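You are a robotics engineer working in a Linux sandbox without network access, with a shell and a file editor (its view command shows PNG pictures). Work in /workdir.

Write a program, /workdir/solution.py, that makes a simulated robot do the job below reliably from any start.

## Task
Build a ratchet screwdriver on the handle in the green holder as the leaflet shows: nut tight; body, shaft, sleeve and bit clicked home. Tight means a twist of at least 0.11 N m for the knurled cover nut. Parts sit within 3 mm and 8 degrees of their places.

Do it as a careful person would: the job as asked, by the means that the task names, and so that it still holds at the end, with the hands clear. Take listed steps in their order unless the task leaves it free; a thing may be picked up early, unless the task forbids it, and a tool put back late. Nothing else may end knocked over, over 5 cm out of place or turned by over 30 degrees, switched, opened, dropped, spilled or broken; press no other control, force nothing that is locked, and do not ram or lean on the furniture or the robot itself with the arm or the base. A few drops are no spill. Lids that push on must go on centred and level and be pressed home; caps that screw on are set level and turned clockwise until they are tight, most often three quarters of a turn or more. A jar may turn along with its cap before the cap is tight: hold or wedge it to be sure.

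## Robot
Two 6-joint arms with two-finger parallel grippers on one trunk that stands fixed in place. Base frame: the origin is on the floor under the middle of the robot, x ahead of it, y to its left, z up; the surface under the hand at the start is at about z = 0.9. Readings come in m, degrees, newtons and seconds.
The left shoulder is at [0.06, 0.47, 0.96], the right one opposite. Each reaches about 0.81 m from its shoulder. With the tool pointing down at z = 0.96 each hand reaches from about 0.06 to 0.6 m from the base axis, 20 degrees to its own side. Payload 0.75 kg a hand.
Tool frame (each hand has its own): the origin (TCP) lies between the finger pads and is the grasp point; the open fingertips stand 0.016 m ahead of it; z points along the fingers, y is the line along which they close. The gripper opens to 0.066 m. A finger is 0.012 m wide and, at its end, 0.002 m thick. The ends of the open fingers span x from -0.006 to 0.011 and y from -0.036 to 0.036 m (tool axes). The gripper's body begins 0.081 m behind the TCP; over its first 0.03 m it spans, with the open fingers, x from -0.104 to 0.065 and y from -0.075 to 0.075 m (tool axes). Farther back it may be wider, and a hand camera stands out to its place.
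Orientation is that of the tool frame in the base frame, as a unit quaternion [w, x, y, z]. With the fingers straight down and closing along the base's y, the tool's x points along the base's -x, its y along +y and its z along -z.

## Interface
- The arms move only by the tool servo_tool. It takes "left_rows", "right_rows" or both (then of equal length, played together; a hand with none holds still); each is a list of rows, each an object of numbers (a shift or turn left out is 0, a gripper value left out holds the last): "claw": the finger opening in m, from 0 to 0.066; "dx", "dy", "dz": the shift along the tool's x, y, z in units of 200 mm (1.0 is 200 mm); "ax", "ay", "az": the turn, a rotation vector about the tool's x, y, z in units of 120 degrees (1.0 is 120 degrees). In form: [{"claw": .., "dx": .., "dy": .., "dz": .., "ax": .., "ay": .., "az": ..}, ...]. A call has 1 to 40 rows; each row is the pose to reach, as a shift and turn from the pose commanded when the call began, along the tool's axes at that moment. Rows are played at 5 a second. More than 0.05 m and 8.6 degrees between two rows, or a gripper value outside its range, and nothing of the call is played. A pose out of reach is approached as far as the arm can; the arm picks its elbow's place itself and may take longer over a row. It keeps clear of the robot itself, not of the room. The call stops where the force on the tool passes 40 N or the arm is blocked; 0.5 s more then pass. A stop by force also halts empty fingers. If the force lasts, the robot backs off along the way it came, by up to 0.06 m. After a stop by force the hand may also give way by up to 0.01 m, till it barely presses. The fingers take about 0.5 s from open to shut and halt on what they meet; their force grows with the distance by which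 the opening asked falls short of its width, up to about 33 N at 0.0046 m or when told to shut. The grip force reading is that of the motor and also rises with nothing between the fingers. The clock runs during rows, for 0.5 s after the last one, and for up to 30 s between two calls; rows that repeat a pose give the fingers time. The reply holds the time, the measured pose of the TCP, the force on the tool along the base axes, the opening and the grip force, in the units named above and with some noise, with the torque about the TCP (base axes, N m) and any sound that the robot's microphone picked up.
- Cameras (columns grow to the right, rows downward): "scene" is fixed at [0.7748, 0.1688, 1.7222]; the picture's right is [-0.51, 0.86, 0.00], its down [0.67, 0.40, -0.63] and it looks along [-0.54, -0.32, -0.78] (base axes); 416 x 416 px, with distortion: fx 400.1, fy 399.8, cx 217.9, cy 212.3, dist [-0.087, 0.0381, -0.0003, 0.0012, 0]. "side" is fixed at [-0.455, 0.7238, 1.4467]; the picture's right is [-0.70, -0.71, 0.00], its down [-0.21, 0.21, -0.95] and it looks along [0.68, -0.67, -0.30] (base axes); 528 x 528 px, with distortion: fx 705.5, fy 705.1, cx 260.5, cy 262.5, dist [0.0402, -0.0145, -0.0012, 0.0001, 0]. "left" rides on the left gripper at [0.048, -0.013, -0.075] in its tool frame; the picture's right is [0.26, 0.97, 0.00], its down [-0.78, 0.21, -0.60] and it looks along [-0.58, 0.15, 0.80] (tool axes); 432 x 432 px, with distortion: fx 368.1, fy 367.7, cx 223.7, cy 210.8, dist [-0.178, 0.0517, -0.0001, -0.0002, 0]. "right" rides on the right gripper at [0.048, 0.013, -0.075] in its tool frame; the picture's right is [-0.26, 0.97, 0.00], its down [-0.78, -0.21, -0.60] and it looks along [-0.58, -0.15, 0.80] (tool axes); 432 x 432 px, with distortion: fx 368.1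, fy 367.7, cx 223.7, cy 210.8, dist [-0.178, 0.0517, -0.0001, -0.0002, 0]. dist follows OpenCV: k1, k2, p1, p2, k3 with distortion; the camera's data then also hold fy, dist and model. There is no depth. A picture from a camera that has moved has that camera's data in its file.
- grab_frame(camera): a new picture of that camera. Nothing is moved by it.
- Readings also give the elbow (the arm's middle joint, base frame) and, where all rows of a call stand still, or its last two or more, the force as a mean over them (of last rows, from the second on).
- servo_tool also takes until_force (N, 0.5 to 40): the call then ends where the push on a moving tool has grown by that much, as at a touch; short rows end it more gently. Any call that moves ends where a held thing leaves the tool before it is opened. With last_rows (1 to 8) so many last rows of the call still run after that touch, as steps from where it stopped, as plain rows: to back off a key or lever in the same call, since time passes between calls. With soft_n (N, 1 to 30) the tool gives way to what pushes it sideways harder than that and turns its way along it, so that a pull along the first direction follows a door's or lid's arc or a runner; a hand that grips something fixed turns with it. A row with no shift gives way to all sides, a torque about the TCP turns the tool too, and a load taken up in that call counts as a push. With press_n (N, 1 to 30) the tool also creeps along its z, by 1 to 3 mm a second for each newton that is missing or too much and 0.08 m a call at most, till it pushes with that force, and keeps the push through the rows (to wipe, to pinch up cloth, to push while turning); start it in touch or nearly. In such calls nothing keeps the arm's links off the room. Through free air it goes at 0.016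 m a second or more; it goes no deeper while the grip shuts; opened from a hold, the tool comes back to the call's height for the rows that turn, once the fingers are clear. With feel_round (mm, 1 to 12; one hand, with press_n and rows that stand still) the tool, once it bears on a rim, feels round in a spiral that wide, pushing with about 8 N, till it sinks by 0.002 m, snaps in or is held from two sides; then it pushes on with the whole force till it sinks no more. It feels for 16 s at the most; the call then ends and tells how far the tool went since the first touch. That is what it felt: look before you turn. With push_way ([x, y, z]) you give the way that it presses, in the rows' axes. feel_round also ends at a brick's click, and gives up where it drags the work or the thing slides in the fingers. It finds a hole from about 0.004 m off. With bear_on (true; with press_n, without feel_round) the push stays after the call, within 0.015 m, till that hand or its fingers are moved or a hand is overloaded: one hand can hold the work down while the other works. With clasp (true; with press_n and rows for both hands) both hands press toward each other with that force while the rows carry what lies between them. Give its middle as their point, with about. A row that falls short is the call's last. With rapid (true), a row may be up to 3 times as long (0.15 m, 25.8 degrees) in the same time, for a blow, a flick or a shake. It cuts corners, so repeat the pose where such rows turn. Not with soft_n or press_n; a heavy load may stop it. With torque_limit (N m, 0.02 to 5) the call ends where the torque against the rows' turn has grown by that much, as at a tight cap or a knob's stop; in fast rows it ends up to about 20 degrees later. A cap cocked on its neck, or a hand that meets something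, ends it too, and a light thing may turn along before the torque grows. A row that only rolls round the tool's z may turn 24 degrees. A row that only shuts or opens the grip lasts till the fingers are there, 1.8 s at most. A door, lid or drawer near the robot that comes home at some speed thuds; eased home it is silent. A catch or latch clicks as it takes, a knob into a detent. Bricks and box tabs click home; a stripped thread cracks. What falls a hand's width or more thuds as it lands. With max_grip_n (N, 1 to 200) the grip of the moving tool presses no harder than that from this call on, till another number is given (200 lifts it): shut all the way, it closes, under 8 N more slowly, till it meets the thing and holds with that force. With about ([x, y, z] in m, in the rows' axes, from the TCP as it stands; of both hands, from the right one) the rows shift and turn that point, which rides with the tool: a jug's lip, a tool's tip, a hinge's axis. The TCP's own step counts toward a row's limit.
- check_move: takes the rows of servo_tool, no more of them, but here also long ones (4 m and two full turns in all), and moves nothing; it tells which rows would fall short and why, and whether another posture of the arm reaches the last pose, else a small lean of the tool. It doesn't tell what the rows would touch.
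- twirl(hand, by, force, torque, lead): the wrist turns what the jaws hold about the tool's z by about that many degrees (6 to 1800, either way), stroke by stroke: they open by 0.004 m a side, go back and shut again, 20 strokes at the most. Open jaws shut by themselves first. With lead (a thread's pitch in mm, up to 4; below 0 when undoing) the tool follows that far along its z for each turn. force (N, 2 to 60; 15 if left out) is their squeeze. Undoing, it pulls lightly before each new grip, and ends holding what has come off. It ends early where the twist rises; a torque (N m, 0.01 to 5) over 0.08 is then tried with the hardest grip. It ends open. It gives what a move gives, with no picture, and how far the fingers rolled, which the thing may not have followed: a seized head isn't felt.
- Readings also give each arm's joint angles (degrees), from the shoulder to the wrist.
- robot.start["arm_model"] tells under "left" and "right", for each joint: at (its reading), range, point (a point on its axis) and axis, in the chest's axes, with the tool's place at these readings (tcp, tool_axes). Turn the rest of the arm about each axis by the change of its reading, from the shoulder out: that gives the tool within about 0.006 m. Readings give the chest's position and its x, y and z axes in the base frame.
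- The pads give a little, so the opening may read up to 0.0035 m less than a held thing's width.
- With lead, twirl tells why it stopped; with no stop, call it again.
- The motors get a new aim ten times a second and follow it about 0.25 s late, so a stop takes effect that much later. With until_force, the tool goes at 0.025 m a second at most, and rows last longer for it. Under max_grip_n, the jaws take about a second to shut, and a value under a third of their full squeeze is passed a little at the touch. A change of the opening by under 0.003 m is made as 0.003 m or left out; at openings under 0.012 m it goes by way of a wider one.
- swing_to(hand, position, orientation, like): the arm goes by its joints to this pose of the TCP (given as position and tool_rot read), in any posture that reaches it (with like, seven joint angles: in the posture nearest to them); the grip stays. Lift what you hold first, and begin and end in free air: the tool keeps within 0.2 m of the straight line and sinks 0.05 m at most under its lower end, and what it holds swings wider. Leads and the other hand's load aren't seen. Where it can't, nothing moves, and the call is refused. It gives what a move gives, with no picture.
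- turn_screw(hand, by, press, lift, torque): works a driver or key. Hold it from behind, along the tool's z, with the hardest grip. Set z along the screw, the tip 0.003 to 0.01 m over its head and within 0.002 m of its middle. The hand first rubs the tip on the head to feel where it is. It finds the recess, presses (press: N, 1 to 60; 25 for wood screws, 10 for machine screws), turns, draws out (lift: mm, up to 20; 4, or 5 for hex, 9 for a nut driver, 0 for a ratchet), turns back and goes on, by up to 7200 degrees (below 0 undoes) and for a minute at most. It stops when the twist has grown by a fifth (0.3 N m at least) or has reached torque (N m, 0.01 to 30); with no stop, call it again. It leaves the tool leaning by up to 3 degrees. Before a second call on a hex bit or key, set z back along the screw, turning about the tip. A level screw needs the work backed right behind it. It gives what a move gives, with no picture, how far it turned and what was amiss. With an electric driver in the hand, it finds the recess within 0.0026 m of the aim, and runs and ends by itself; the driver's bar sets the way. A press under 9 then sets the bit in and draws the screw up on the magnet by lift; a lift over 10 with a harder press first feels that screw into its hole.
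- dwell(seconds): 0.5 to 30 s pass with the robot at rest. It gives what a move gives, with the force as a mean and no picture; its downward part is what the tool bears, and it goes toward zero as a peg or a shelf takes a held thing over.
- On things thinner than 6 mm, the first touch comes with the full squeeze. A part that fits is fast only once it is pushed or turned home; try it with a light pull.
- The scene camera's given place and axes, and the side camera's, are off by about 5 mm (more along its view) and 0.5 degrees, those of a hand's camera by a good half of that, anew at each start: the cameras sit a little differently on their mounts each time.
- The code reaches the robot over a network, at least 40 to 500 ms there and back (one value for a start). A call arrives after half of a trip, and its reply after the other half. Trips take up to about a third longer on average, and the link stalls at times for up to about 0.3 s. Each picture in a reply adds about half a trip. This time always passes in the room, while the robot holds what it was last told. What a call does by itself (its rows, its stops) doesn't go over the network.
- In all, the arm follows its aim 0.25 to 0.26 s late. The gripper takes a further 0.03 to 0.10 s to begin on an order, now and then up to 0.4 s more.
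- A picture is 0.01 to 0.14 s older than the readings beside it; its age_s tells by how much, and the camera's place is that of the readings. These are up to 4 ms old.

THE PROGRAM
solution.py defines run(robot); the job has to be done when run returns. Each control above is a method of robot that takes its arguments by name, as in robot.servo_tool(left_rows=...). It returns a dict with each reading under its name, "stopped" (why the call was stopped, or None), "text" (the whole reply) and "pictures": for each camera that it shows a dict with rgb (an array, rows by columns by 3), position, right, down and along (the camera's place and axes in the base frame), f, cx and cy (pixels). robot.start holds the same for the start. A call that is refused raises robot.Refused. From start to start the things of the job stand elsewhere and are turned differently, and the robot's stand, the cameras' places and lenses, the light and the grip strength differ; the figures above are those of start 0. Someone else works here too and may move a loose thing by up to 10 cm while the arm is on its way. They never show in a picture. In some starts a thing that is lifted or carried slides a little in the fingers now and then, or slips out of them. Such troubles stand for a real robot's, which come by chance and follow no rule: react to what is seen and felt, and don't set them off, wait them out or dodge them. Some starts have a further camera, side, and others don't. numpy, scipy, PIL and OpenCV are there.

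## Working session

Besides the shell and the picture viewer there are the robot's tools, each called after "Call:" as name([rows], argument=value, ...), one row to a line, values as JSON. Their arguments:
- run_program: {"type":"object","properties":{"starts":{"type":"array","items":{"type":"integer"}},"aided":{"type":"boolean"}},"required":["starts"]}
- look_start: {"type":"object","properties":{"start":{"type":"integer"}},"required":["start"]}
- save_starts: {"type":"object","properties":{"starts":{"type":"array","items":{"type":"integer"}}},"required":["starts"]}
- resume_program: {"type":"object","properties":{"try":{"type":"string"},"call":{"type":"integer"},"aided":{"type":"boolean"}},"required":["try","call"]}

Start 0 reads:
clock: 0.0
left_position: [0.2536, 0.1412, 1.1665]
left_tool_rot: [-0.003, 0.001, 1.0, 0.004]
left_wrist_force: [0.2, -0.6, 0.1]
left_torque: [0.03, 0.05, 0.05]
left_gripper_width: 0.066
left_grip_force: 0.0
left_joint angles: [59.5, 9.6, 0.0, 56.7, 0.0, 114.3, 59.4]
left_elbow: [0.115, 0.3762, 1.2461]
right_position: [0.3003, -0.4707, 1.1588]
right_tool_rot: [-0.003, 0.002, 1.0, -0.001]
right_wrist_force: [-0.1, 0.0, 0.4]
right_torque: [-0.02, -0.01, 0.0]
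right_gripper_width: 0.066
right_grip_force: 0.0
right_joint angles: [0.0, -19.3, 0.0, 90.7, -0.1, 108.9, 0.1]
right_elbow: [0.0169, -0.4699, 1.2628]
chest position: [-0.0001, 0.0001, 0.9599]
chest axes: [[1.0, 0.0, 0.0], [0.0, 1.0, 0.0], [0.0, 0.0, 1.0]]
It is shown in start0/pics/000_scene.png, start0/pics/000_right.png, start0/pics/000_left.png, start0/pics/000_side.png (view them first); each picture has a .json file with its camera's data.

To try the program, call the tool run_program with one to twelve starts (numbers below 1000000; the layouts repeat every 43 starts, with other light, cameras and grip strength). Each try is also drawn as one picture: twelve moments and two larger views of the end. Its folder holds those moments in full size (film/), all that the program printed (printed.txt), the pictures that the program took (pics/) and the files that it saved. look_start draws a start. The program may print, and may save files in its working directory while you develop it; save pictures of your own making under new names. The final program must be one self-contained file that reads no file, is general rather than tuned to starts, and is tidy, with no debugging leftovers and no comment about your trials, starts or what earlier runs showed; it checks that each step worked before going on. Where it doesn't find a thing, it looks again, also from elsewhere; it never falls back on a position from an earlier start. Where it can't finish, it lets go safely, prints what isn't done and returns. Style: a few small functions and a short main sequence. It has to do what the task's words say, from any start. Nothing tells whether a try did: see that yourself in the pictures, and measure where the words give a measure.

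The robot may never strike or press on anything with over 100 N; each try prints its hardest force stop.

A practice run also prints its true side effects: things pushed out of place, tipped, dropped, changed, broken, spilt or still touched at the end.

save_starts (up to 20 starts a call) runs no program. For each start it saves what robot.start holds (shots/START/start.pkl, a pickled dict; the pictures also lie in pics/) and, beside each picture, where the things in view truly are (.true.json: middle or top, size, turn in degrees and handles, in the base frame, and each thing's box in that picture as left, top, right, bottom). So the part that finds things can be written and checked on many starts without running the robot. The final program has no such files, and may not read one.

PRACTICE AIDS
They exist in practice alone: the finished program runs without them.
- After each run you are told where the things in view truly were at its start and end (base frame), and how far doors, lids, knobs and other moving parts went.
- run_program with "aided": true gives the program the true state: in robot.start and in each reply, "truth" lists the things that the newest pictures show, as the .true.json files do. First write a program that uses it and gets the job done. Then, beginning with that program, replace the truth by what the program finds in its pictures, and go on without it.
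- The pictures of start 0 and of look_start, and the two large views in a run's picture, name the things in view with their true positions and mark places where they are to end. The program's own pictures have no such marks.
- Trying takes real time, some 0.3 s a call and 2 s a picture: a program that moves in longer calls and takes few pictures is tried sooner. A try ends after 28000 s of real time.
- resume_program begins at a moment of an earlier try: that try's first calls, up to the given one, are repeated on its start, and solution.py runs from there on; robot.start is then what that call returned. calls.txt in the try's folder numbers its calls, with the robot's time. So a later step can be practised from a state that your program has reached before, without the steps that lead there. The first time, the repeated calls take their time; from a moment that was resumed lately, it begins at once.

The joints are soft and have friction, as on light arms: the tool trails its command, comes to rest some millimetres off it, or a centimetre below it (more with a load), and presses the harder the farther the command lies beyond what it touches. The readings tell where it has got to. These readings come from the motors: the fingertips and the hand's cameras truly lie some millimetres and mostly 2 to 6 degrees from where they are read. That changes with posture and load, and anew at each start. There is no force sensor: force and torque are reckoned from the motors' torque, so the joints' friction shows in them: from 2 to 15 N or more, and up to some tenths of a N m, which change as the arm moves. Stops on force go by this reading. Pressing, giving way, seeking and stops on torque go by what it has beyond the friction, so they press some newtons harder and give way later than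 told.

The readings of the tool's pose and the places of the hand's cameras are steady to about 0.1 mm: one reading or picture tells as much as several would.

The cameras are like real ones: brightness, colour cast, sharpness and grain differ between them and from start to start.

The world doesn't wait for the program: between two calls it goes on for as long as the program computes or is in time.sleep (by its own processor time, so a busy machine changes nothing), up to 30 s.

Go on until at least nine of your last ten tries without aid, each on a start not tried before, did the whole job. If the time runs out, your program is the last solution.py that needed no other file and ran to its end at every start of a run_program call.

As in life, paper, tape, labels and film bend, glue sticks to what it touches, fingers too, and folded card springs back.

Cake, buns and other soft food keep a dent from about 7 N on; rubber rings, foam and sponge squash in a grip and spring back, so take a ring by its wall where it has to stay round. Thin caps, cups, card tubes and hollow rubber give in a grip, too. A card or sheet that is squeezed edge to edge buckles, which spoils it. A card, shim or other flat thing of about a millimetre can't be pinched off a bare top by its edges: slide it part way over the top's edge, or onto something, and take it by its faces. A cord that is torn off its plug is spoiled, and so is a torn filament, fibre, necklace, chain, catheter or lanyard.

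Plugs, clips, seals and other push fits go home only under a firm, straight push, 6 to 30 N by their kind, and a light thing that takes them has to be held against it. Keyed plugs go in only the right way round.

```bash
cd /workdir; ls -laR . | head -60; cat start0/pics/*.json; nproc; free -g; python3 -V
```

```text
.:
total 16
drwxr-xr-x  4 agent agent 4096 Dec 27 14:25 .
drwxr-xr-x 22 root  root  4096 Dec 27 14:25 ..
drwxr-xr-x  2 agent agent 4096 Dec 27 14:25 pics
drwxr-xr-x  3 agent agent 4096 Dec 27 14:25 start0

./pics:
total 8
drwxr-xr-x 2 agent agent 4096 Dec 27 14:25 .
drwxr-xr-x 4 agent agent 4096 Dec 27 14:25 ..

./start0:
total 12
drwxr-xr-x 3 agent agent 4096 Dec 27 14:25 .
drwxr-xr-x 4 agent agent 4096 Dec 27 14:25 ..
drwxr-xr-x 2 agent agent 4096 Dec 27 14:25 pics

./start0/pics:
total 1200
drwxr-xr-x 2 agent agent   4096 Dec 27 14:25 .
drwxr-xr-x 3 agent agent   4096 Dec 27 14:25 ..
-rw-r--r-- 1 agent agent    275 Jan  1  1970 000_left.json
-rw-r--r-- 1 agent agent 268315 Jan  1  1970 000_left.png
-rw-r--r-- 1 agent agent    280 Jan  1  1970 000_right.json
-rw-r--r-- 1 agent agent 242231 Jan  1  1970 000_right.png
-rw-r--r-- 1 agent agent    276 Jan  1  1970 000_scene.json
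-rw-r--r-- 1 agent agent 262728 Jan  1  1970 000_scene.png
-rw-r--r-- 1 agent agent    277 Jan  1  1970 000_side.json
-rw-r--r-- 1 agent agent 421471 Jan  1  1970 000_side.png
{"position": [0.2049, 0.1272, 1.241], "right": [-0.2536, 0.9673, 0.0107], "down": [0.7797, 0.1979, 0.5942], "along": [0.5726, 0.159, -0.8043], "f": 368.1, "cx": 223.7, "cy": 210.8, "fy": 367.7, "dist": [-0.178, 0.0517, -0.0001, -0.0002, 0], "model": "radial", "age_s": 0.042}{"position": [0.2526, -0.4572, 1.2332], "right": [0.2609, 0.9653, -0.0027], "down": [0.7782, -0.2087, 0.5923], "along": [0.5712, -0.1566, -0.8057], "f": 368.1, "cx": 223.7, "cy": 210.8, "fy": 367.7, "dist": [-0.178, 0.0517, -0.0001, -0.0002, 0], "model": "radial", "age_s": 0.043}{"position": [0.7748, 0.1688, 1.7222], "right": [-0.5084, 0.8611, 0.0], "down": [0.6695, 0.3952, -0.6289], "along": [-0.5416, -0.3197, -0.7775], "f": 400.1, "cx": 217.9, "cy": 212.3, "fy": 399.8, "dist": [-0.087, 0.0381, -0.0003, 0.0012, 0], "model": "radial", "age_s": 0.056}{"position": [-0.455, 0.7238, 1.4467], "right": [-0.7045, -0.7097, 0.0], "down": [-0.214, 0.2124, -0.9534], "along": [0.6767, -0.6717, -0.3016], "f": 705.5, "cx": 260.5, "cy": 262.5, "fy": 705.1, "dist": [0.0402, -0.0145, -0.0012, 0.0001, 0], "model": "radial", "age_s": 0.058}2
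               total        used        free      shared  buff/cache   available
Mem:               3           0           3           0           0           3
Swap:              0           0           0
Python 3.13.15
```

View /workdir/start0/pics/000_scene.png

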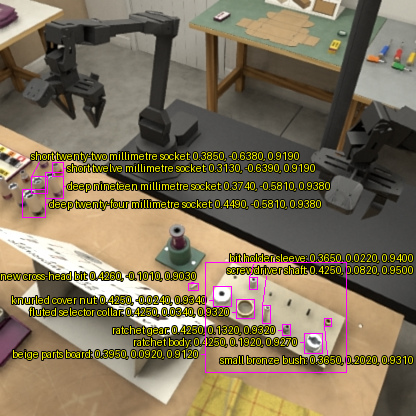

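View /workdir/start0/pics/000_right.png

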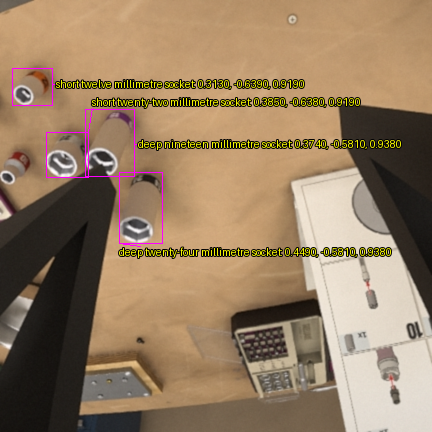

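View /workdir/start0/pics/000_left.png

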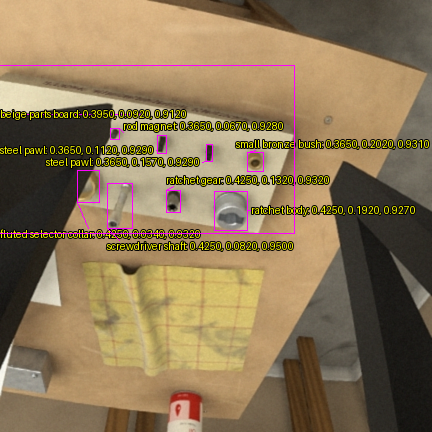

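View /workdir/start0/pics/000_side.png

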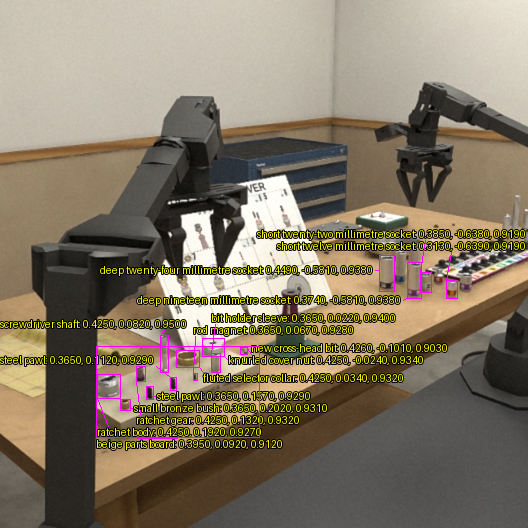

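Call:
save_starts(starts=[0,1,2,3,4,5,6,7,8,9,10,11,12,13,14,15,16,17,18,19])

```text
shots/0: start.pkl, pics/000_scene.true.json, pics/000_right.true.json, pics/000_left.true.json, pics/000_side.true.json
shots/1: start.pkl, pics/000_scene.true.json, pics/000_right.true.json, pics/000_left.true.json, pics/000_side.true.json
shots/2: start.pkl, pics/000_scene.true.json, pics/000_right.true.json, pics/000_left.true.json, pics/000_side.true.json
shots/3: start.pkl, pics/000_scene.true.json, pics/000_right.true.json, pics/000_left.true.json, pics/000_side.true.json
shots/4: start.pkl, pics/000_scene.true.json, pics/000_right.true.json, pics/000_left.true.json, pics/000_side.true.json
shots/5: start.pkl, pics/000_scene.true.json, pics/000_right.true.json, pics/000_left.true.json, pics/000_side.true.json
shots/6: start.pkl, pics/000_scene.true.json, pics/000_right.true.json, pics/000_left.true.json, pics/000_side.true.json
shots/7: start.pkl, pics/000_scene.true.json, pics/000_right.true.json, pics/000_left.true.json, pics/000_side.true.json
shots/8: start.pkl, pics/000_scene.true.json, pics/000_right.true.json, pics/000_left.true.json, pics/000_side.true.json
shots/9: start.pkl, pics/000_scene.true.json, pics/000_right.true.json, pics/000_left.true.json, pics/000_side.true.json
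shots/10: start.pkl, pics/000_scene.true.json, pics/000_right.true.json, pics/000_left.true.json, pics/000_side.true.json
shots/11: start.pkl, pics/000_scene.true.json, pics/000_right.true.json, pics/000_left.true.json, pics/000_side.true.json
shots/12: start.pkl, pics/000_scene.true.json, pics/000_right.true.json, pics/000_left.true.json, pics/000_side.true.json
shots/13: start.pkl, pics/000_scene.true.json, pics/000_right.true.json, pics/000_left.true.json, pics/000_side.true.json
shots/14: start.pkl, pics/000_scene.true.json, pics/000_right.true.json, pics/000_left.true.json, pics/000_side.true.json
shots/15: start.pkl, pics/000_scene.true.json, pics/000_right.true.json, pics/000_left.true.json, pics/000_side.true.json
shots/16: start.pkl, pics/000_scene.true.json, pics/000_right.true.json, pics/000_left.true.json, pics/000_side.true.json
shots/17: start.pkl, pics/000_scene.true.json, pics/000_right.true.json, pics/000_left.true.json, pics/000_side.true.json
shots/18: start.pkl, pics/000_scene.true.json, pics/000_right.true.json, pics/000_left.true.json, pics/000_side.true.json
shots/19: start.pkl, pics/000_scene.true.json, pics/000_right.true.json, pics/000_left.true.json, pics/000_side.true.json
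```

```bash
cd /workdir; ls -R shots/0; cat shots/0/pics/000_scene.true.json; echo; python3 -c "
import pickle
d=pickle.load(open('shots/0/start.pkl','rb'))
for k,v in d.items():
    if k=='pictures':
        for c,p in v.items(): print(c,{a:(b if a!='rgb' else b.shape) for a,b in p.items()})
    else: print(k,repr(v))
"; pip list 2>/dev/null
```

```text
shots/0:
pics
start.pkl

shots/0/pics:
000_left.json
000_left.png
000_left.true.json
000_right.json
000_right.png
000_right.true.json
000_scene.json
000_scene.png
000_scene.true.json
000_side.json
000_side.png
000_side.true.json
{"time_s": 0.0, "things": [{"name": "small bronze bush", "centre": [0.365, 0.202, 0.931], "size": [0.014, 0.014, 0.012], "yaw": -90.0, "tilt": 0, "foot_top_z": [0.925, 0.937], "box": [324, 318, 331, 326]}, {"name": "steel pawl", "centre": [0.365, 0.157, 0.929], "size": [0.005, 0.008, 0.027], "yaw": -90.0, "tilt": 0, "foot_top_z": [0.916, 0.943]}, {"name": "steel pawl", "centre": [0.365, 0.112, 0.929], "size": [0.005, 0.008, 0.027], "yaw": -90.0, "tilt": 0, "foot_top_z": [0.916, 0.943]}, {"name": "ratchet gear", "centre": [0.425, 0.132, 0.932], "size": [0.014, 0.014, 0.031], "yaw": -90.0, "tilt": 0, "foot_top_z": [0.916, 0.947], "box": [282, 324, 290, 335]}, {"name": "fluted selector collar", "centre": [0.425, 0.034, 0.932], "size": [0.039, 0.039, 0.013], "yaw": -90.0, "tilt": 0, "foot_top_z": [0.925, 0.938], "box": [236, 299, 254, 318]}, {"name": "rod magnet", "centre": [0.365, 0.067, 0.928], "size": [0.006, 0.006, 0.014], "yaw": -90.0, "tilt": 0, "foot_top_z": [0.921, 0.935]}, {"name": "ratchet body", "centre": [0.425, 0.192, 0.927], "size": [0.035, 0.035, 0.044], "yaw": -90.0, "tilt": 0, "foot_top_z": [0.905, 0.949], "box": [304, 333, 322, 353]}, {"name": "knurled cover nut", "centre": [0.425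, -0.024, 0.934], "size": [0.039, 0.039, 0.018], "yaw": -90.0, "tilt": 0, "foot_top_z": [0.925, 0.943], "box": [213, 286, 231, 306]}, {"name": "screwdriver shaft", "centre": [0.425, 0.082, 0.95], "size": [0.011, 0.011, 0.074], "yaw": -90.0, "tilt": 0, "foot_top_z": [0.913, 0.987], "box": [262, 305, 270, 323]}, {"name": "bit holder sleeve", "centre": [0.365, 0.022, 0.94], "size": [0.015, 0.015, 0.03], "yaw": -90.0, "tilt": 0, "foot_top_z": [0.925, 0.955], "box": [249, 277, 257, 289]}, {"name": "new cross-head bit", "centre": [0.426, -0.101, 0.903], "size": [0.007, 0.006, 0.025], "yaw": 69.0, "tilt": 90, "foot_top_z": [0.9, 0.906], "box": [188, 283, 198, 290]}, {"name": "deep nineteen millimetre socket", "centre": [0.374, -0.581, 0.938], "size": [0.026, 0.026, 0.077], "yaw": -99.0, "tilt": 0, "foot_top_z": [0.9, 0.977], "box": [45, 172, 63, 198]}, {"name": "beige parts board", "centre": [0.395, 0.092, 0.912], "size": [0.28, 0.124, 0.025], "yaw": -90.0, "tilt": 0, "foot_top_z": [0.9, 0.925], "box": [205, 262, 346, 372]}, {"name": "deep twenty-four millimetre socket", "centre": [0.449, -0.581, 0.938], "size": [0.032, 0.032, 0.077], "yaw": -79.0, "tilt": 0, "foot_top_z": [0.9, 0.977], "box": [22, 189, 45, 217]}, {"name": "short twelve millimetre socket", "centre": [0.313, -0.639, 0.919], "size": [0.022, 0.022, 0.038], "yaw": -96.0, "tilt": 0, "foot_top_z": [0.9, 0.938], "box": [52, 162, 63, 176]}, {"name": "short twenty-two millimetre socket", "centre": [0.385, -0.638, 0.919], "size": [0.03, 0.03, 0.038], "yaw": -98.0, "tilt": 0, "foot_top_z": [0.9, 0.938], "box": [31, 176, 47, 193]}]}
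stopped None
text 'clock: 0.0\nleft_position: [0.2536, 0.1412, 1.1665]\nleft_tool_rot: [-0.003, 0.001, 1.0, 0.004]\nleft_wrist_force: [0.2, -0.6, 0.1]\nleft_torque: [0.03, 0.05, 0.05]\nleft_gripper_width: 0.066\nleft_grip_force: 0.0\nleft_joint angles: [59.5, 9.6, 0.0, 56.7, 0.0, 114.3, 59.4]\nleft_elbow: [0.115, 0.3762, 1.2461]\nright_position: [0.3003, -0.4707, 1.1588]\nright_tool_rot: [-0.003, 0.002, 1.0, -0.001]\nright_wrist_force: [-0.1, 0.0, 0.4]\nright_torque: [-0.02, -0.01, 0.0]\nright_gripper_width: 0.066\nright_grip_force: 0.0\nright_joint angles: [0.0, -19.3, 0.0, 90.7, -0.1, 108.9, 0.1]\nright_elbow: [0.0169, -0.4699, 1.2628]\nchest position: [-0.0001, 0.0001, 0.9599]\nchest axes: [[1.0, 0.0, 0.0], [0.0, 1.0, 0.0], [0.0, 0.0, 1.0]]'
clock 0.0
left_position [0.2536, 0.1412, 1.1665]
left_tool_rot [-0.003, 0.001, 1.0, 0.004]
left_wrist_force [0.2, -0.6, 0.1]
left_torque [0.03, 0.05, 0.05]
left_gripper_width 0.066
left_grip_force 0.0
left_joint angles [59.5, 9.6, 0.0, 56.7, 0.0, 114.3, 59.4]
left_elbow [0.115, 0.3762, 1.2461]
right_position [0.3003, -0.4707, 1.1588]
right_tool_rot [-0.003, 0.002, 1.0, -0.001]
right_wrist_force [-0.1, 0.0, 0.4]
right_torque [-0.02, -0.01, 0.0]
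right_gripper_width 0.066
right_grip_force 0.0
right_joint angles [0.0, -19.3, 0.0, 90.7, -0.1, 108.9, 0.1]
right_elbow [0.0169, -0.4699, 1.2628]
chest position [-0.0001, 0.0001, 0.9599]
chest axes [[1.0, 0.0, 0.0], [0.0, 1.0, 0.0], [0.0, 0.0, 1.0]]
scene {'position': array([0.7748, 0.1688, 1.7222]), 'right': array([-0.5084,  0.8611,  0.    ]), 'down': array([ 0.6695,  0.3952, -0.6289]), 'along': array([-0.5416, -0.3197, -0.7775]), 'f': 400.1, 'cx': 217.9, 'cy': 212.3, 'fy': 399.8, 'dist': array([-0.087 ,  0.0381, -0.0003,  0.0012,  0.    ]), 'model': 'radial', 'age_s': 0.056, 'rgb': (416, 416, 3)}
right {'position': array([ 0.2526, -0.4572,  1.2332]), 'right': array([ 0.2609,  0.9653, -0.0027]), 'down': array([ 0.7782, -0.2087,  0.5923]), 'along': array([ 0.5712, -0.1566, -0.8057]), 'f': 368.1, 'cx': 223.7, 'cy': 210.8, 'fy': 367.7, 'dist': array([-1.78e-01,  5.17e-02, -1.00e-04, -2.00e-04,  0.00e+00]), 'model': 'radial', 'age_s': 0.043, 'rgb': (432, 432, 3)}
left {'position': array([0.2049, 0.1272, 1.241 ]), 'right': array([-0.2536,  0.9673,  0.0107]), 'down': array([0.7797, 0.1979, 0.5942]), 'along': array([ 0.5726,  0.159 , -0.8043]), 'f': 368.1, 'cx': 223.7, 'cy': 210.8, 'fy': 367.7, 'dist': array([-1.78e-01,  5.17e-02, -1.00e-04, -2.00e-04,  0.00e+00]), 'model': 'radial', 'age_s': 0.042, 'rgb': (432, 432, 3)}
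side {'position': array([-0.455 ,  0.7238,  1.4467]), 'right': array([-0.7045, -0.7097,  0.    ]), 'down': array([-0.214 ,  0.2124, -0.9534]), 'along': array([ 0.6767, -0.6717, -0.3016]), 'f': 705.5, 'cx': 260.5, 'cy': 262.5, 'fy': 705.1, 'dist': array([ 0.0402, -0.0145, -0.0012,  0.0001,  0.    ]), 'model': 'radial', 'age_s': 0.058, 'rgb': (528, 528, 3)}
arm_model {'left': {'at': [59.51, 9.62, 0.0, 56.71, 0.05, 114.29, 59.43], 'range': [[-175.0, 175.0], [-104.0, 70.0], [0.0, 0.0], [2.0, 178.0], [-175.0, 175.0], [-105.0, 126.0], [-175.0, 175.0]], 'point': [[0.06, 0.47, -0.048], [0.06, 0.47, 0.0], [0.06, 0.47, 0.0], [0.1152, 0.3762, 0.2858], [0.2082, 0.2184, 0.3661], [0.2546, 0.1394, 0.4063], [0.254, 0.1404, 0.3015]], 'axis': [[0.0, 0.0, -1.0], [0.8617, 0.5074, 0.0], [0.0, 0.0, 0.0], [0.8617, 0.5074, 0.0], [-0.4647, 0.7892, -0.4015], [0.8619, 0.5071, -0.0007], [0.0061, -0.009, 0.9999]], 'slides': [False, False, False, False, False, False, False], 'tcp': [0.2535, 0.1412, 0.2065], 'tool_axes': [[-1.0, 0.0009, 0.0053], [0.001, 1.0, 0.009], [-0.0053, 0.009, -0.9999]]}, 'right': {'at': [-0.02, -19.28, 0.0, 90.7, -0.12, 108.94, 0.09], 'range': [[-175.0, 175.0], [-104.0, 70.0], [0.0, 0.0], [2.0, 178.0], [-175.0, 175.0], [-105.0, 126.0], [-175.0, 175.0]], 'point': [[0.06, -0.47, -0.0481], [0.06, -0.47, 0.0], [0.06, -0.47, 0.0], [0.0172, -0.47, 0.3028], [0.2068, -0.4701, 0.3666], [0.3016, -0.4701, 0.3984], [0.3009, -0.4703, 0.2937]], 'axis': [[0.0, 0.0, 1.0], [0.0004, 1.0, 0.0], [0.0, 0.0, 0.0], [0.0004, 1.0, 0.0], [0.9479, -0.0004, 0.3186], [0.0011, 1.0, -0.0019], [-0.0063, -0.0019, -1.0]], 'slides': [False, False, False, False, False, False, False], 'tcp': [0.3004, -0.4705, 0.1987], 'tool_axes': [[-1.0, 0.0034, 0.0055], [0.0033, 1.0, -0.0019], [-0.0055, -0.0019, -1.0]]}}
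```

```bash
cd /workdir; mkdir -p v; python3 -c "
import cv2,numpy as np
print(cv2.__version__, np.__version__)
for name,rng in (('a',range(0,12)),('b',range(8,20))):
    ims=[cv2.resize(cv2.imread(f'shots/{s}/pics/000_scene.png'),(480,480)) for s in rng]
    cv2.imwrite(f'v/scenes_{name}.png',np.vstack([np.hstack(ims[i:i+4]) for i in range(0,12,4)]))
im=cv2.imread('shots/0/pics/000_side.png')
cv2.imwrite('v/side0.png',cv2.resize(im[160:440,80:360],None,fx=4,fy=4,interpolation=cv2.INTER_CUBIC))
"
python3 - <<'E'
import json,glob,pickle
for s in range(20):
    T={}
    for f in glob.glob(f'/workdir/shots/{s}/pics/*.true.json'):
        for t in json.load(open(f))['things']:
            T[(t['name'],tuple(t['centre']))]=t
    d=pickle.load(open(f'/workdir/shots/{s}/start.pkl','rb'))
    print(s,list(d['pictures']),d['left_position'],d['right_position'],d['chest position'])
    for k,t in sorted(T.items()):
        if 'socket' in t['name']: continue
        print('    ',t['name'],t['centre'],t['size'],t['yaw'],t['tilt'],t['foot_top_z'])
    if s>=4:break
E
```

```text
4.12.0 2.3.5
0 ['scene', 'right', 'left', 'side'] [0.2536, 0.1412, 1.1665] [0.3003, -0.4707, 1.1588] [-0.0001, 0.0001, 0.9599]
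     beige parts board [0.395, 0.092, 0.912] [0.28, 0.124, 0.025] -90.0 0 [0.9, 0.925]
     bit holder sleeve [0.365, 0.022, 0.94] [0.015, 0.015, 0.03] -90.0 0 [0.925, 0.955]
     fluted selector collar [0.425, 0.034, 0.932] [0.039, 0.039, 0.013] -90.0 0 [0.925, 0.938]
     knurled cover nut [0.425, -0.024, 0.934] [0.039, 0.039, 0.018] -90.0 0 [0.925, 0.943]
     new cross-head bit [0.426, -0.101, 0.903] [0.007, 0.006, 0.025] 69.0 90 [0.9, 0.906]
     ratchet body [0.425, 0.192, 0.927] [0.035, 0.035, 0.044] -90.0 0 [0.905, 0.949]
     ratchet gear [0.425, 0.132, 0.932] [0.014, 0.014, 0.031] -90.0 0 [0.916, 0.947]
     rod magnet [0.365, 0.067, 0.928] [0.006, 0.006, 0.014] -90.0 0 [0.921, 0.935]
     screwdriver shaft [0.425, 0.082, 0.95] [0.011, 0.011, 0.074] -90.0 0 [0.913, 0.987]
     small bronze bush [0.365, 0.202, 0.931] [0.014, 0.014, 0.012] -90.0 0 [0.925, 0.937]
     steel pawl [0.365, 0.112, 0.929] [0.005, 0.008, 0.027] -90.0 0 [0.916, 0.943]
     steel pawl [0.365, 0.157, 0.929] [0.005, 0.008, 0.027] -90.0 0 [0.916, 0.943]
1 ['scene', 'right', 'left', 'side'] [0.2739, 0.0976, 1.1656] [0.2704, -0.1057, 1.1657] [0.0, 0.0001, 0.9601]
     bare screwdriver handle [0.423, -0.22, 0.962] [0.034, 0.034, 0.107] -90.0 0 [0.908, 1.015]
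     beige parts board [0.426, 0.05, 0.912] [0.28, 0.124, 0.025] -74.0 0 [0.9, 0.925]
     bit holder sleeve [0.417, -0.026, 0.94] [0.015, 0.015, 0.03] -74.0 0 [0.925, 0.955]
     fluted selector collar [0.471, 0.003, 0.932] [0.039, 0.039, 0.013] -74.0 0 [0.925, 0.938]
     knurled cover nut [0.488, -0.053, 0.934] [0.039, 0.039, 0.018] -74.0 0 [0.925, 0.943]
     new cross-head bit [0.395, -0.152, 0.903] [0.007, 0.006, 0.025] 97.0 90 [0.9, 0.906]
     ratchet body [0.426, 0.154, 0.927] [0.035, 0.035, 0.044] -74.0 0 [0.905, 0.949]
     ratchet gear [0.443, 0.097, 0.932] [0.014, 0.014, 0.031] -74.0 0 [0.916, 0.947]
     screwdriver leaflet [0.64, -0.25, 1.033] [0.42, 0.193, 0.265] -90.0 0 [0.9, 1.165]
     screwdriver shaft [0.458, 0.049, 0.95] [0.011, 0.011, 0.074] -74.0 0 [0.913, 0.987]
     small bronze bush [0.366, 0.147, 0.931] [0.014, 0.014, 0.012] -74.0 0 [0.925, 0.937]
     steel pawl [0.379, 0.104, 0.929] [0.005, 0.008, 0.027] -74.0 0 [0.916, 0.943]
     steel pawl [0.392, 0.061, 0.929] [0.005, 0.008, 0.027] -74.0 0 [0.916, 0.943]
2 ['scene', 'right', 'left', 'side'] [0.3005, 0.4699, 1.1668] [0.2545, -0.14, 1.1665] [-0.0, -0.0002, 0.96]
     bare screwdriver handle [0.423, -0.32, 0.962] [0.034, 0.034, 0.107] -90.0 0 [0.908, 1.015]
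     beige parts board [0.43, -0.035, 0.912] [0.28, 0.124, 0.025] -83.0 0 [0.9, 0.925]
     bit holder sleeve [0.408, -0.108, 0.94] [0.015, 0.015, 0.03] -83.0 0 [0.925, 0.955]
     fluted selector collar [0.466, -0.089, 0.932] [0.039, 0.039, 0.013] -83.0 0 [0.925, 0.938]
     knurled cover nut [0.473, -0.147, 0.934] [0.039, 0.039, 0.018] -83.0 0 [0.925, 0.943]
     new cross-head bit [0.484, -0.278, 0.903] [0.007, 0.006, 0.025] 162.0 90 [0.9, 0.906]
     ratchet body [0.448, 0.068, 0.927] [0.035, 0.035, 0.044] -83.0 0 [0.905, 0.949]
     ratchet gear [0.455, 0.008, 0.932] [0.014, 0.014, 0.031] -83.0 0 [0.916, 0.947]
     rod magnet [0.403, -0.063, 0.928] [0.006, 0.006, 0.014] -83.0 0 [0.921, 0.935]
     screwdriver shaft [0.46, -0.042, 0.95] [0.011, 0.011, 0.074] -83.0 0 [0.913, 0.987]
     small bronze bush [0.387, 0.071, 0.931] [0.014, 0.014, 0.012] -83.0 0 [0.925, 0.937]
     steel pawl [0.392, 0.026, 0.929] [0.005, 0.008, 0.027] -83.0 0 [0.916, 0.943]
     steel pawl [0.397, -0.019, 0.929] [0.005, 0.008, 0.027] -83.0 0 [0.916, 0.943]
3 ['scene', 'right', 'left', 'side'] [0.288, 0.207, 1.1673] [0.2759, -0.0907, 1.1657] [-0.0001, -0.0002, 0.9599]
     bare screwdriver handle [0.373, -0.17, 0.962] [0.034, 0.034, 0.107] -90.0 0 [0.908, 1.015]
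     beige parts board [0.362, 0.095, 0.912] [0.28, 0.124, 0.025] -90.0 0 [0.9, 0.925]
     bit holder sleeve [0.332, 0.025, 0.94] [0.015, 0.015, 0.03] -90.0 0 [0.925, 0.955]
     fluted selector collar [0.392, 0.038, 0.932] [0.039, 0.039, 0.013] -90.0 0 [0.925, 0.938]
     knurled cover nut [0.392, -0.02, 0.934] [0.039, 0.039, 0.018] -90.0 0 [0.925, 0.943]
     new cross-head bit [0.356, -0.079, 0.903] [0.007, 0.006, 0.025] -97.0 90 [0.9, 0.906]
     ratchet body [0.392, 0.196, 0.927] [0.035, 0.035, 0.044] -90.0 0 [0.905, 0.949]
     ratchet gear [0.392, 0.136, 0.932] [0.014, 0.014, 0.031] -90.0 0 [0.916, 0.947]
     rod magnet [0.332, 0.07, 0.928] [0.006, 0.006, 0.014] -90.0 0 [0.921, 0.935]
     screwdriver leaflet [0.571, -0.199, 1.033] [0.42, 0.193, 0.265] -86.0 0 [0.9, 1.165]
     screwdriver shaft [0.392, 0.086, 0.95] [0.011, 0.011, 0.074] -90.0 0 [0.913, 0.987]
     small bronze bush [0.332, 0.205, 0.931] [0.014, 0.014, 0.012] -90.0 0 [0.925, 0.937]
     steel pawl [0.332, 0.115, 0.929] [0.005, 0.008, 0.027] -90.0 0 [0.916, 0.943]
     steel pawl [0.332, 0.16, 0.929] [0.005, 0.008, 0.027] -90.0 0 [0.916, 0.943]
4 ['scene', 'right', 'left', 'side'] [0.3032, 0.1847, 1.1668] [0.3004, -0.4698, 1.1581] [0.0001, 0.0, 0.96]
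     bare screwdriver handle [0.373, -0.22, 0.962] [0.034, 0.034, 0.107] -90.0 0 [0.908, 1.015]
     beige parts board [0.381, 0.07, 0.912] [0.28, 0.124, 0.025] -81.0 0 [0.9, 0.925]
     bit holder sleeve [0.363, -0.004, 0.94] [0.015, 0.015, 0.03] -81.0 0 [0.925, 0.955]
     fluted selector collar [0.42, 0.018, 0.932] [0.039, 0.039, 0.013] -81.0 0 [0.925, 0.938]
     knurled cover nut [0.429, -0.039, 0.934] [0.039, 0.039, 0.018] -81.0 0 [0.925, 0.943]
     new cross-head bit [0.322, -0.124, 0.903] [0.007, 0.006, 0.025] 84.0 90 [0.9, 0.906]
     ratchet body [0.394, 0.174, 0.927] [0.035, 0.035, 0.044] -81.0 0 [0.905, 0.949]
     ratchet gear [0.404, 0.115, 0.932] [0.014, 0.014, 0.031] -81.0 0 [0.916, 0.947]
     rod magnet [0.355, 0.041, 0.928] [0.006, 0.006, 0.014] -81.0 0 [0.921, 0.935]
     screwdriver shaft [0.412, 0.065, 0.95] [0.011, 0.011, 0.074] -81.0 0 [0.913, 0.987]
     small bronze bush [0.333, 0.174, 0.931] [0.014, 0.014, 0.012] -81.0 0 [0.925, 0.937]
     steel pawl [0.341, 0.13, 0.929] [0.005, 0.008, 0.027] -81.0 0 [0.916, 0.943]
     steel pawl [0.348, 0.085, 0.929] [0.005, 0.008, 0.027] -81.0 0 [0.916, 0.943]
```

View /workdir/v/scenes_a.png

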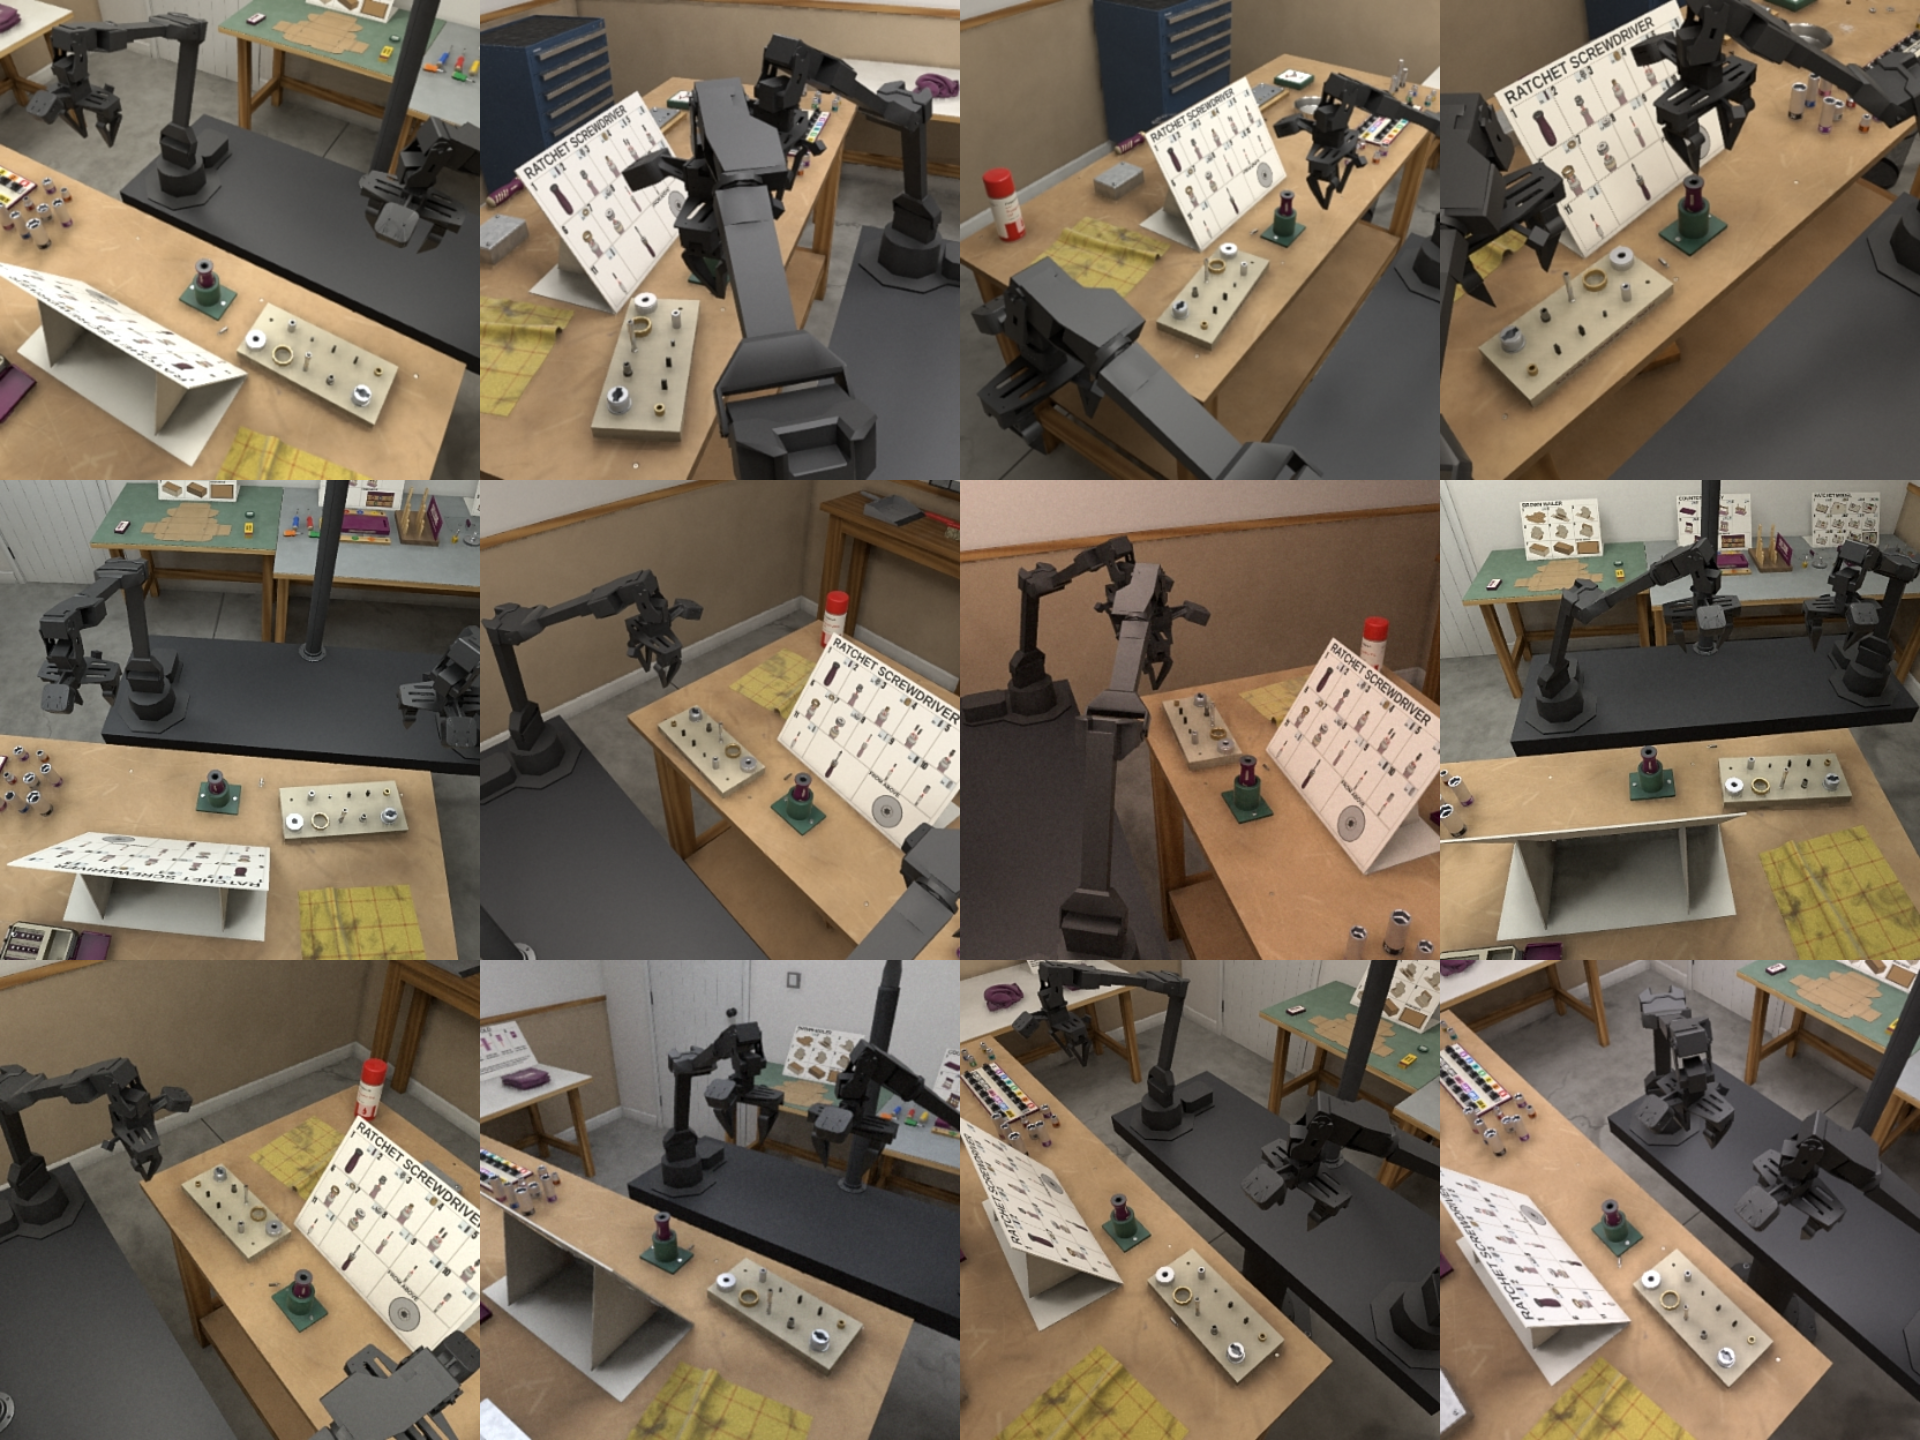

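View /workdir/v/side0.png

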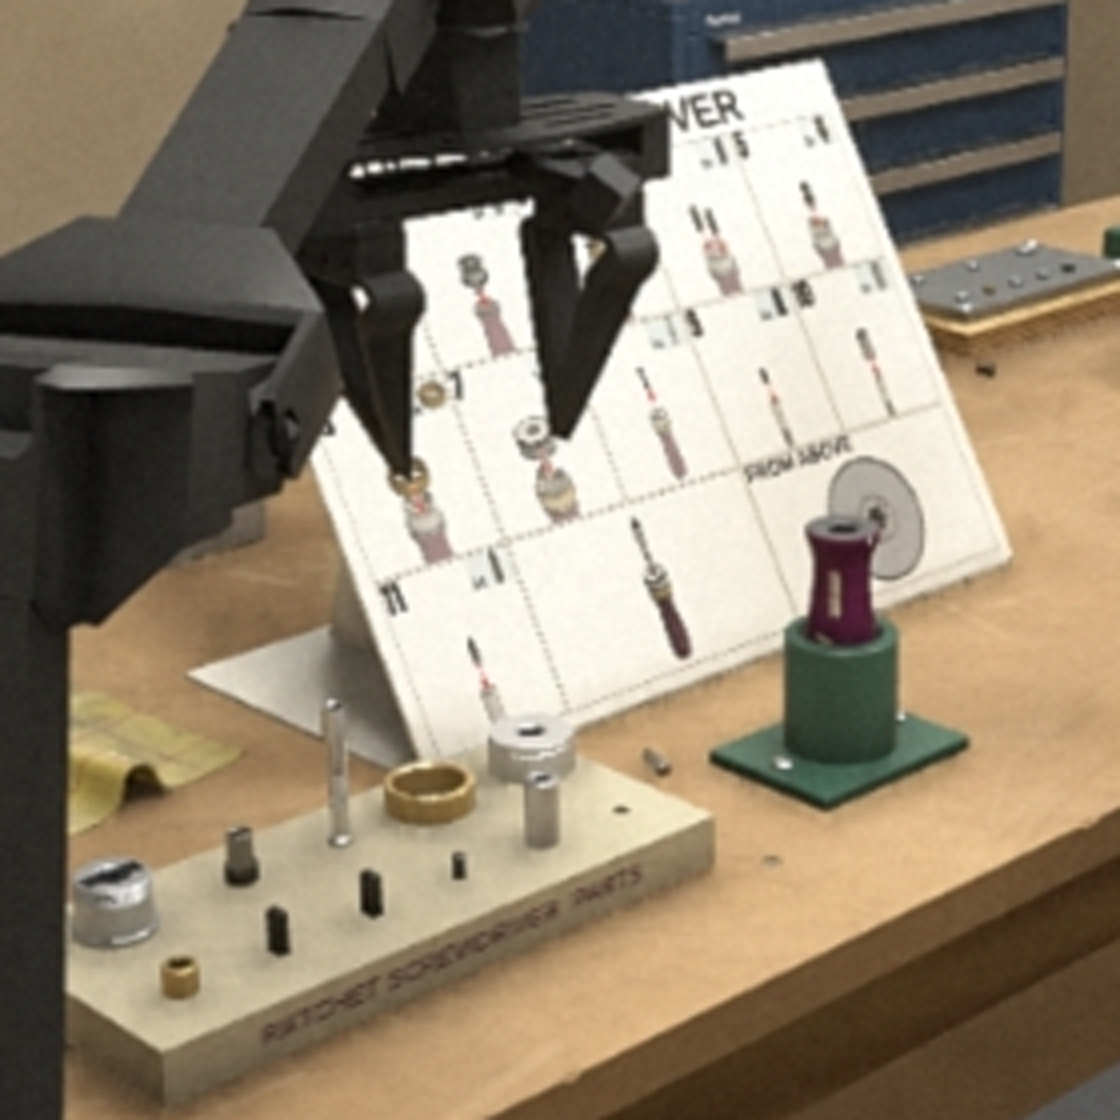

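Call:
save_starts(starts=[20,21,22,23,24,25,26,27,28,29,30,31,32,33,34,35,36,37,38,39])

```text
shots/20: start.pkl, pics/000_scene.true.json, pics/000_right.true.json, pics/000_left.true.json, pics/000_side.true.json
shots/21: start.pkl, pics/000_scene.true.json, pics/000_right.true.json, pics/000_left.true.json, pics/000_side.true.json
shots/22: start.pkl, pics/000_scene.true.json, pics/000_right.true.json, pics/000_left.true.json, pics/000_side.true.json
shots/23: start.pkl, pics/000_scene.true.json, pics/000_right.true.json, pics/000_left.true.json, pics/000_side.true.json
shots/24: start.pkl, pics/000_scene.true.json, pics/000_right.true.json, pics/000_left.true.json, pics/000_side.true.json
shots/25: start.pkl, pics/000_scene.true.json, pics/000_right.true.json, pics/000_left.true.json, pics/000_side.true.json
shots/26: start.pkl, pics/000_scene.true.json, pics/000_right.true.json, pics/000_left.true.json, pics/000_side.true.json
shots/27: start.pkl, pics/000_scene.true.json, pics/000_right.true.json, pics/000_left.true.json, pics/000_side.true.json
shots/28: start.pkl, pics/000_scene.true.json, pics/000_right.true.json, pics/000_left.true.json, pics/000_side.true.json
shots/29: start.pkl, pics/000_scene.true.json, pics/000_right.true.json, pics/000_left.true.json, pics/000_side.true.json
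shots/30: start.pkl, pics/000_scene.true.json, pics/000_right.true.json, pics/000_left.true.json, pics/000_side.true.json
shots/31: start.pkl, pics/000_scene.true.json, pics/000_right.true.json, pics/000_left.true.json, pics/000_side.true.json
shots/32: start.pkl, pics/000_scene.true.json, pics/000_right.true.json, pics/000_left.true.json, pics/000_side.true.json
shots/33: start.pkl, pics/000_scene.true.json, pics/000_right.true.json, pics/000_left.true.json, pics/000_side.true.json
shots/34: start.pkl, pics/000_scene.true.json, pics/000_right.true.json, pics/000_left.true.json, pics/000_side.true.json
shots/35: start.pkl, pics/000_scene.true.json, pics/000_right.true.json, pics/000_left.true.json, pics/000_side.true.json
shots/36: start.pkl, pics/000_scene.true.json, pics/000_right.true.json, pics/000_left.true.json, pics/000_side.true.json
shots/37: start.pkl, pics/000_scene.true.json, pics/000_right.true.json, pics/000_left.true.json, pics/000_side.true.json
shots/38: start.pkl, pics/000_scene.true.json, pics/000_right.true.json, pics/000_left.true.json, pics/000_side.true.json
shots/39: start.pkl, pics/000_scene.true.json, pics/000_right.true.json, pics/000_left.true.json, pics/000_side.true.json
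```

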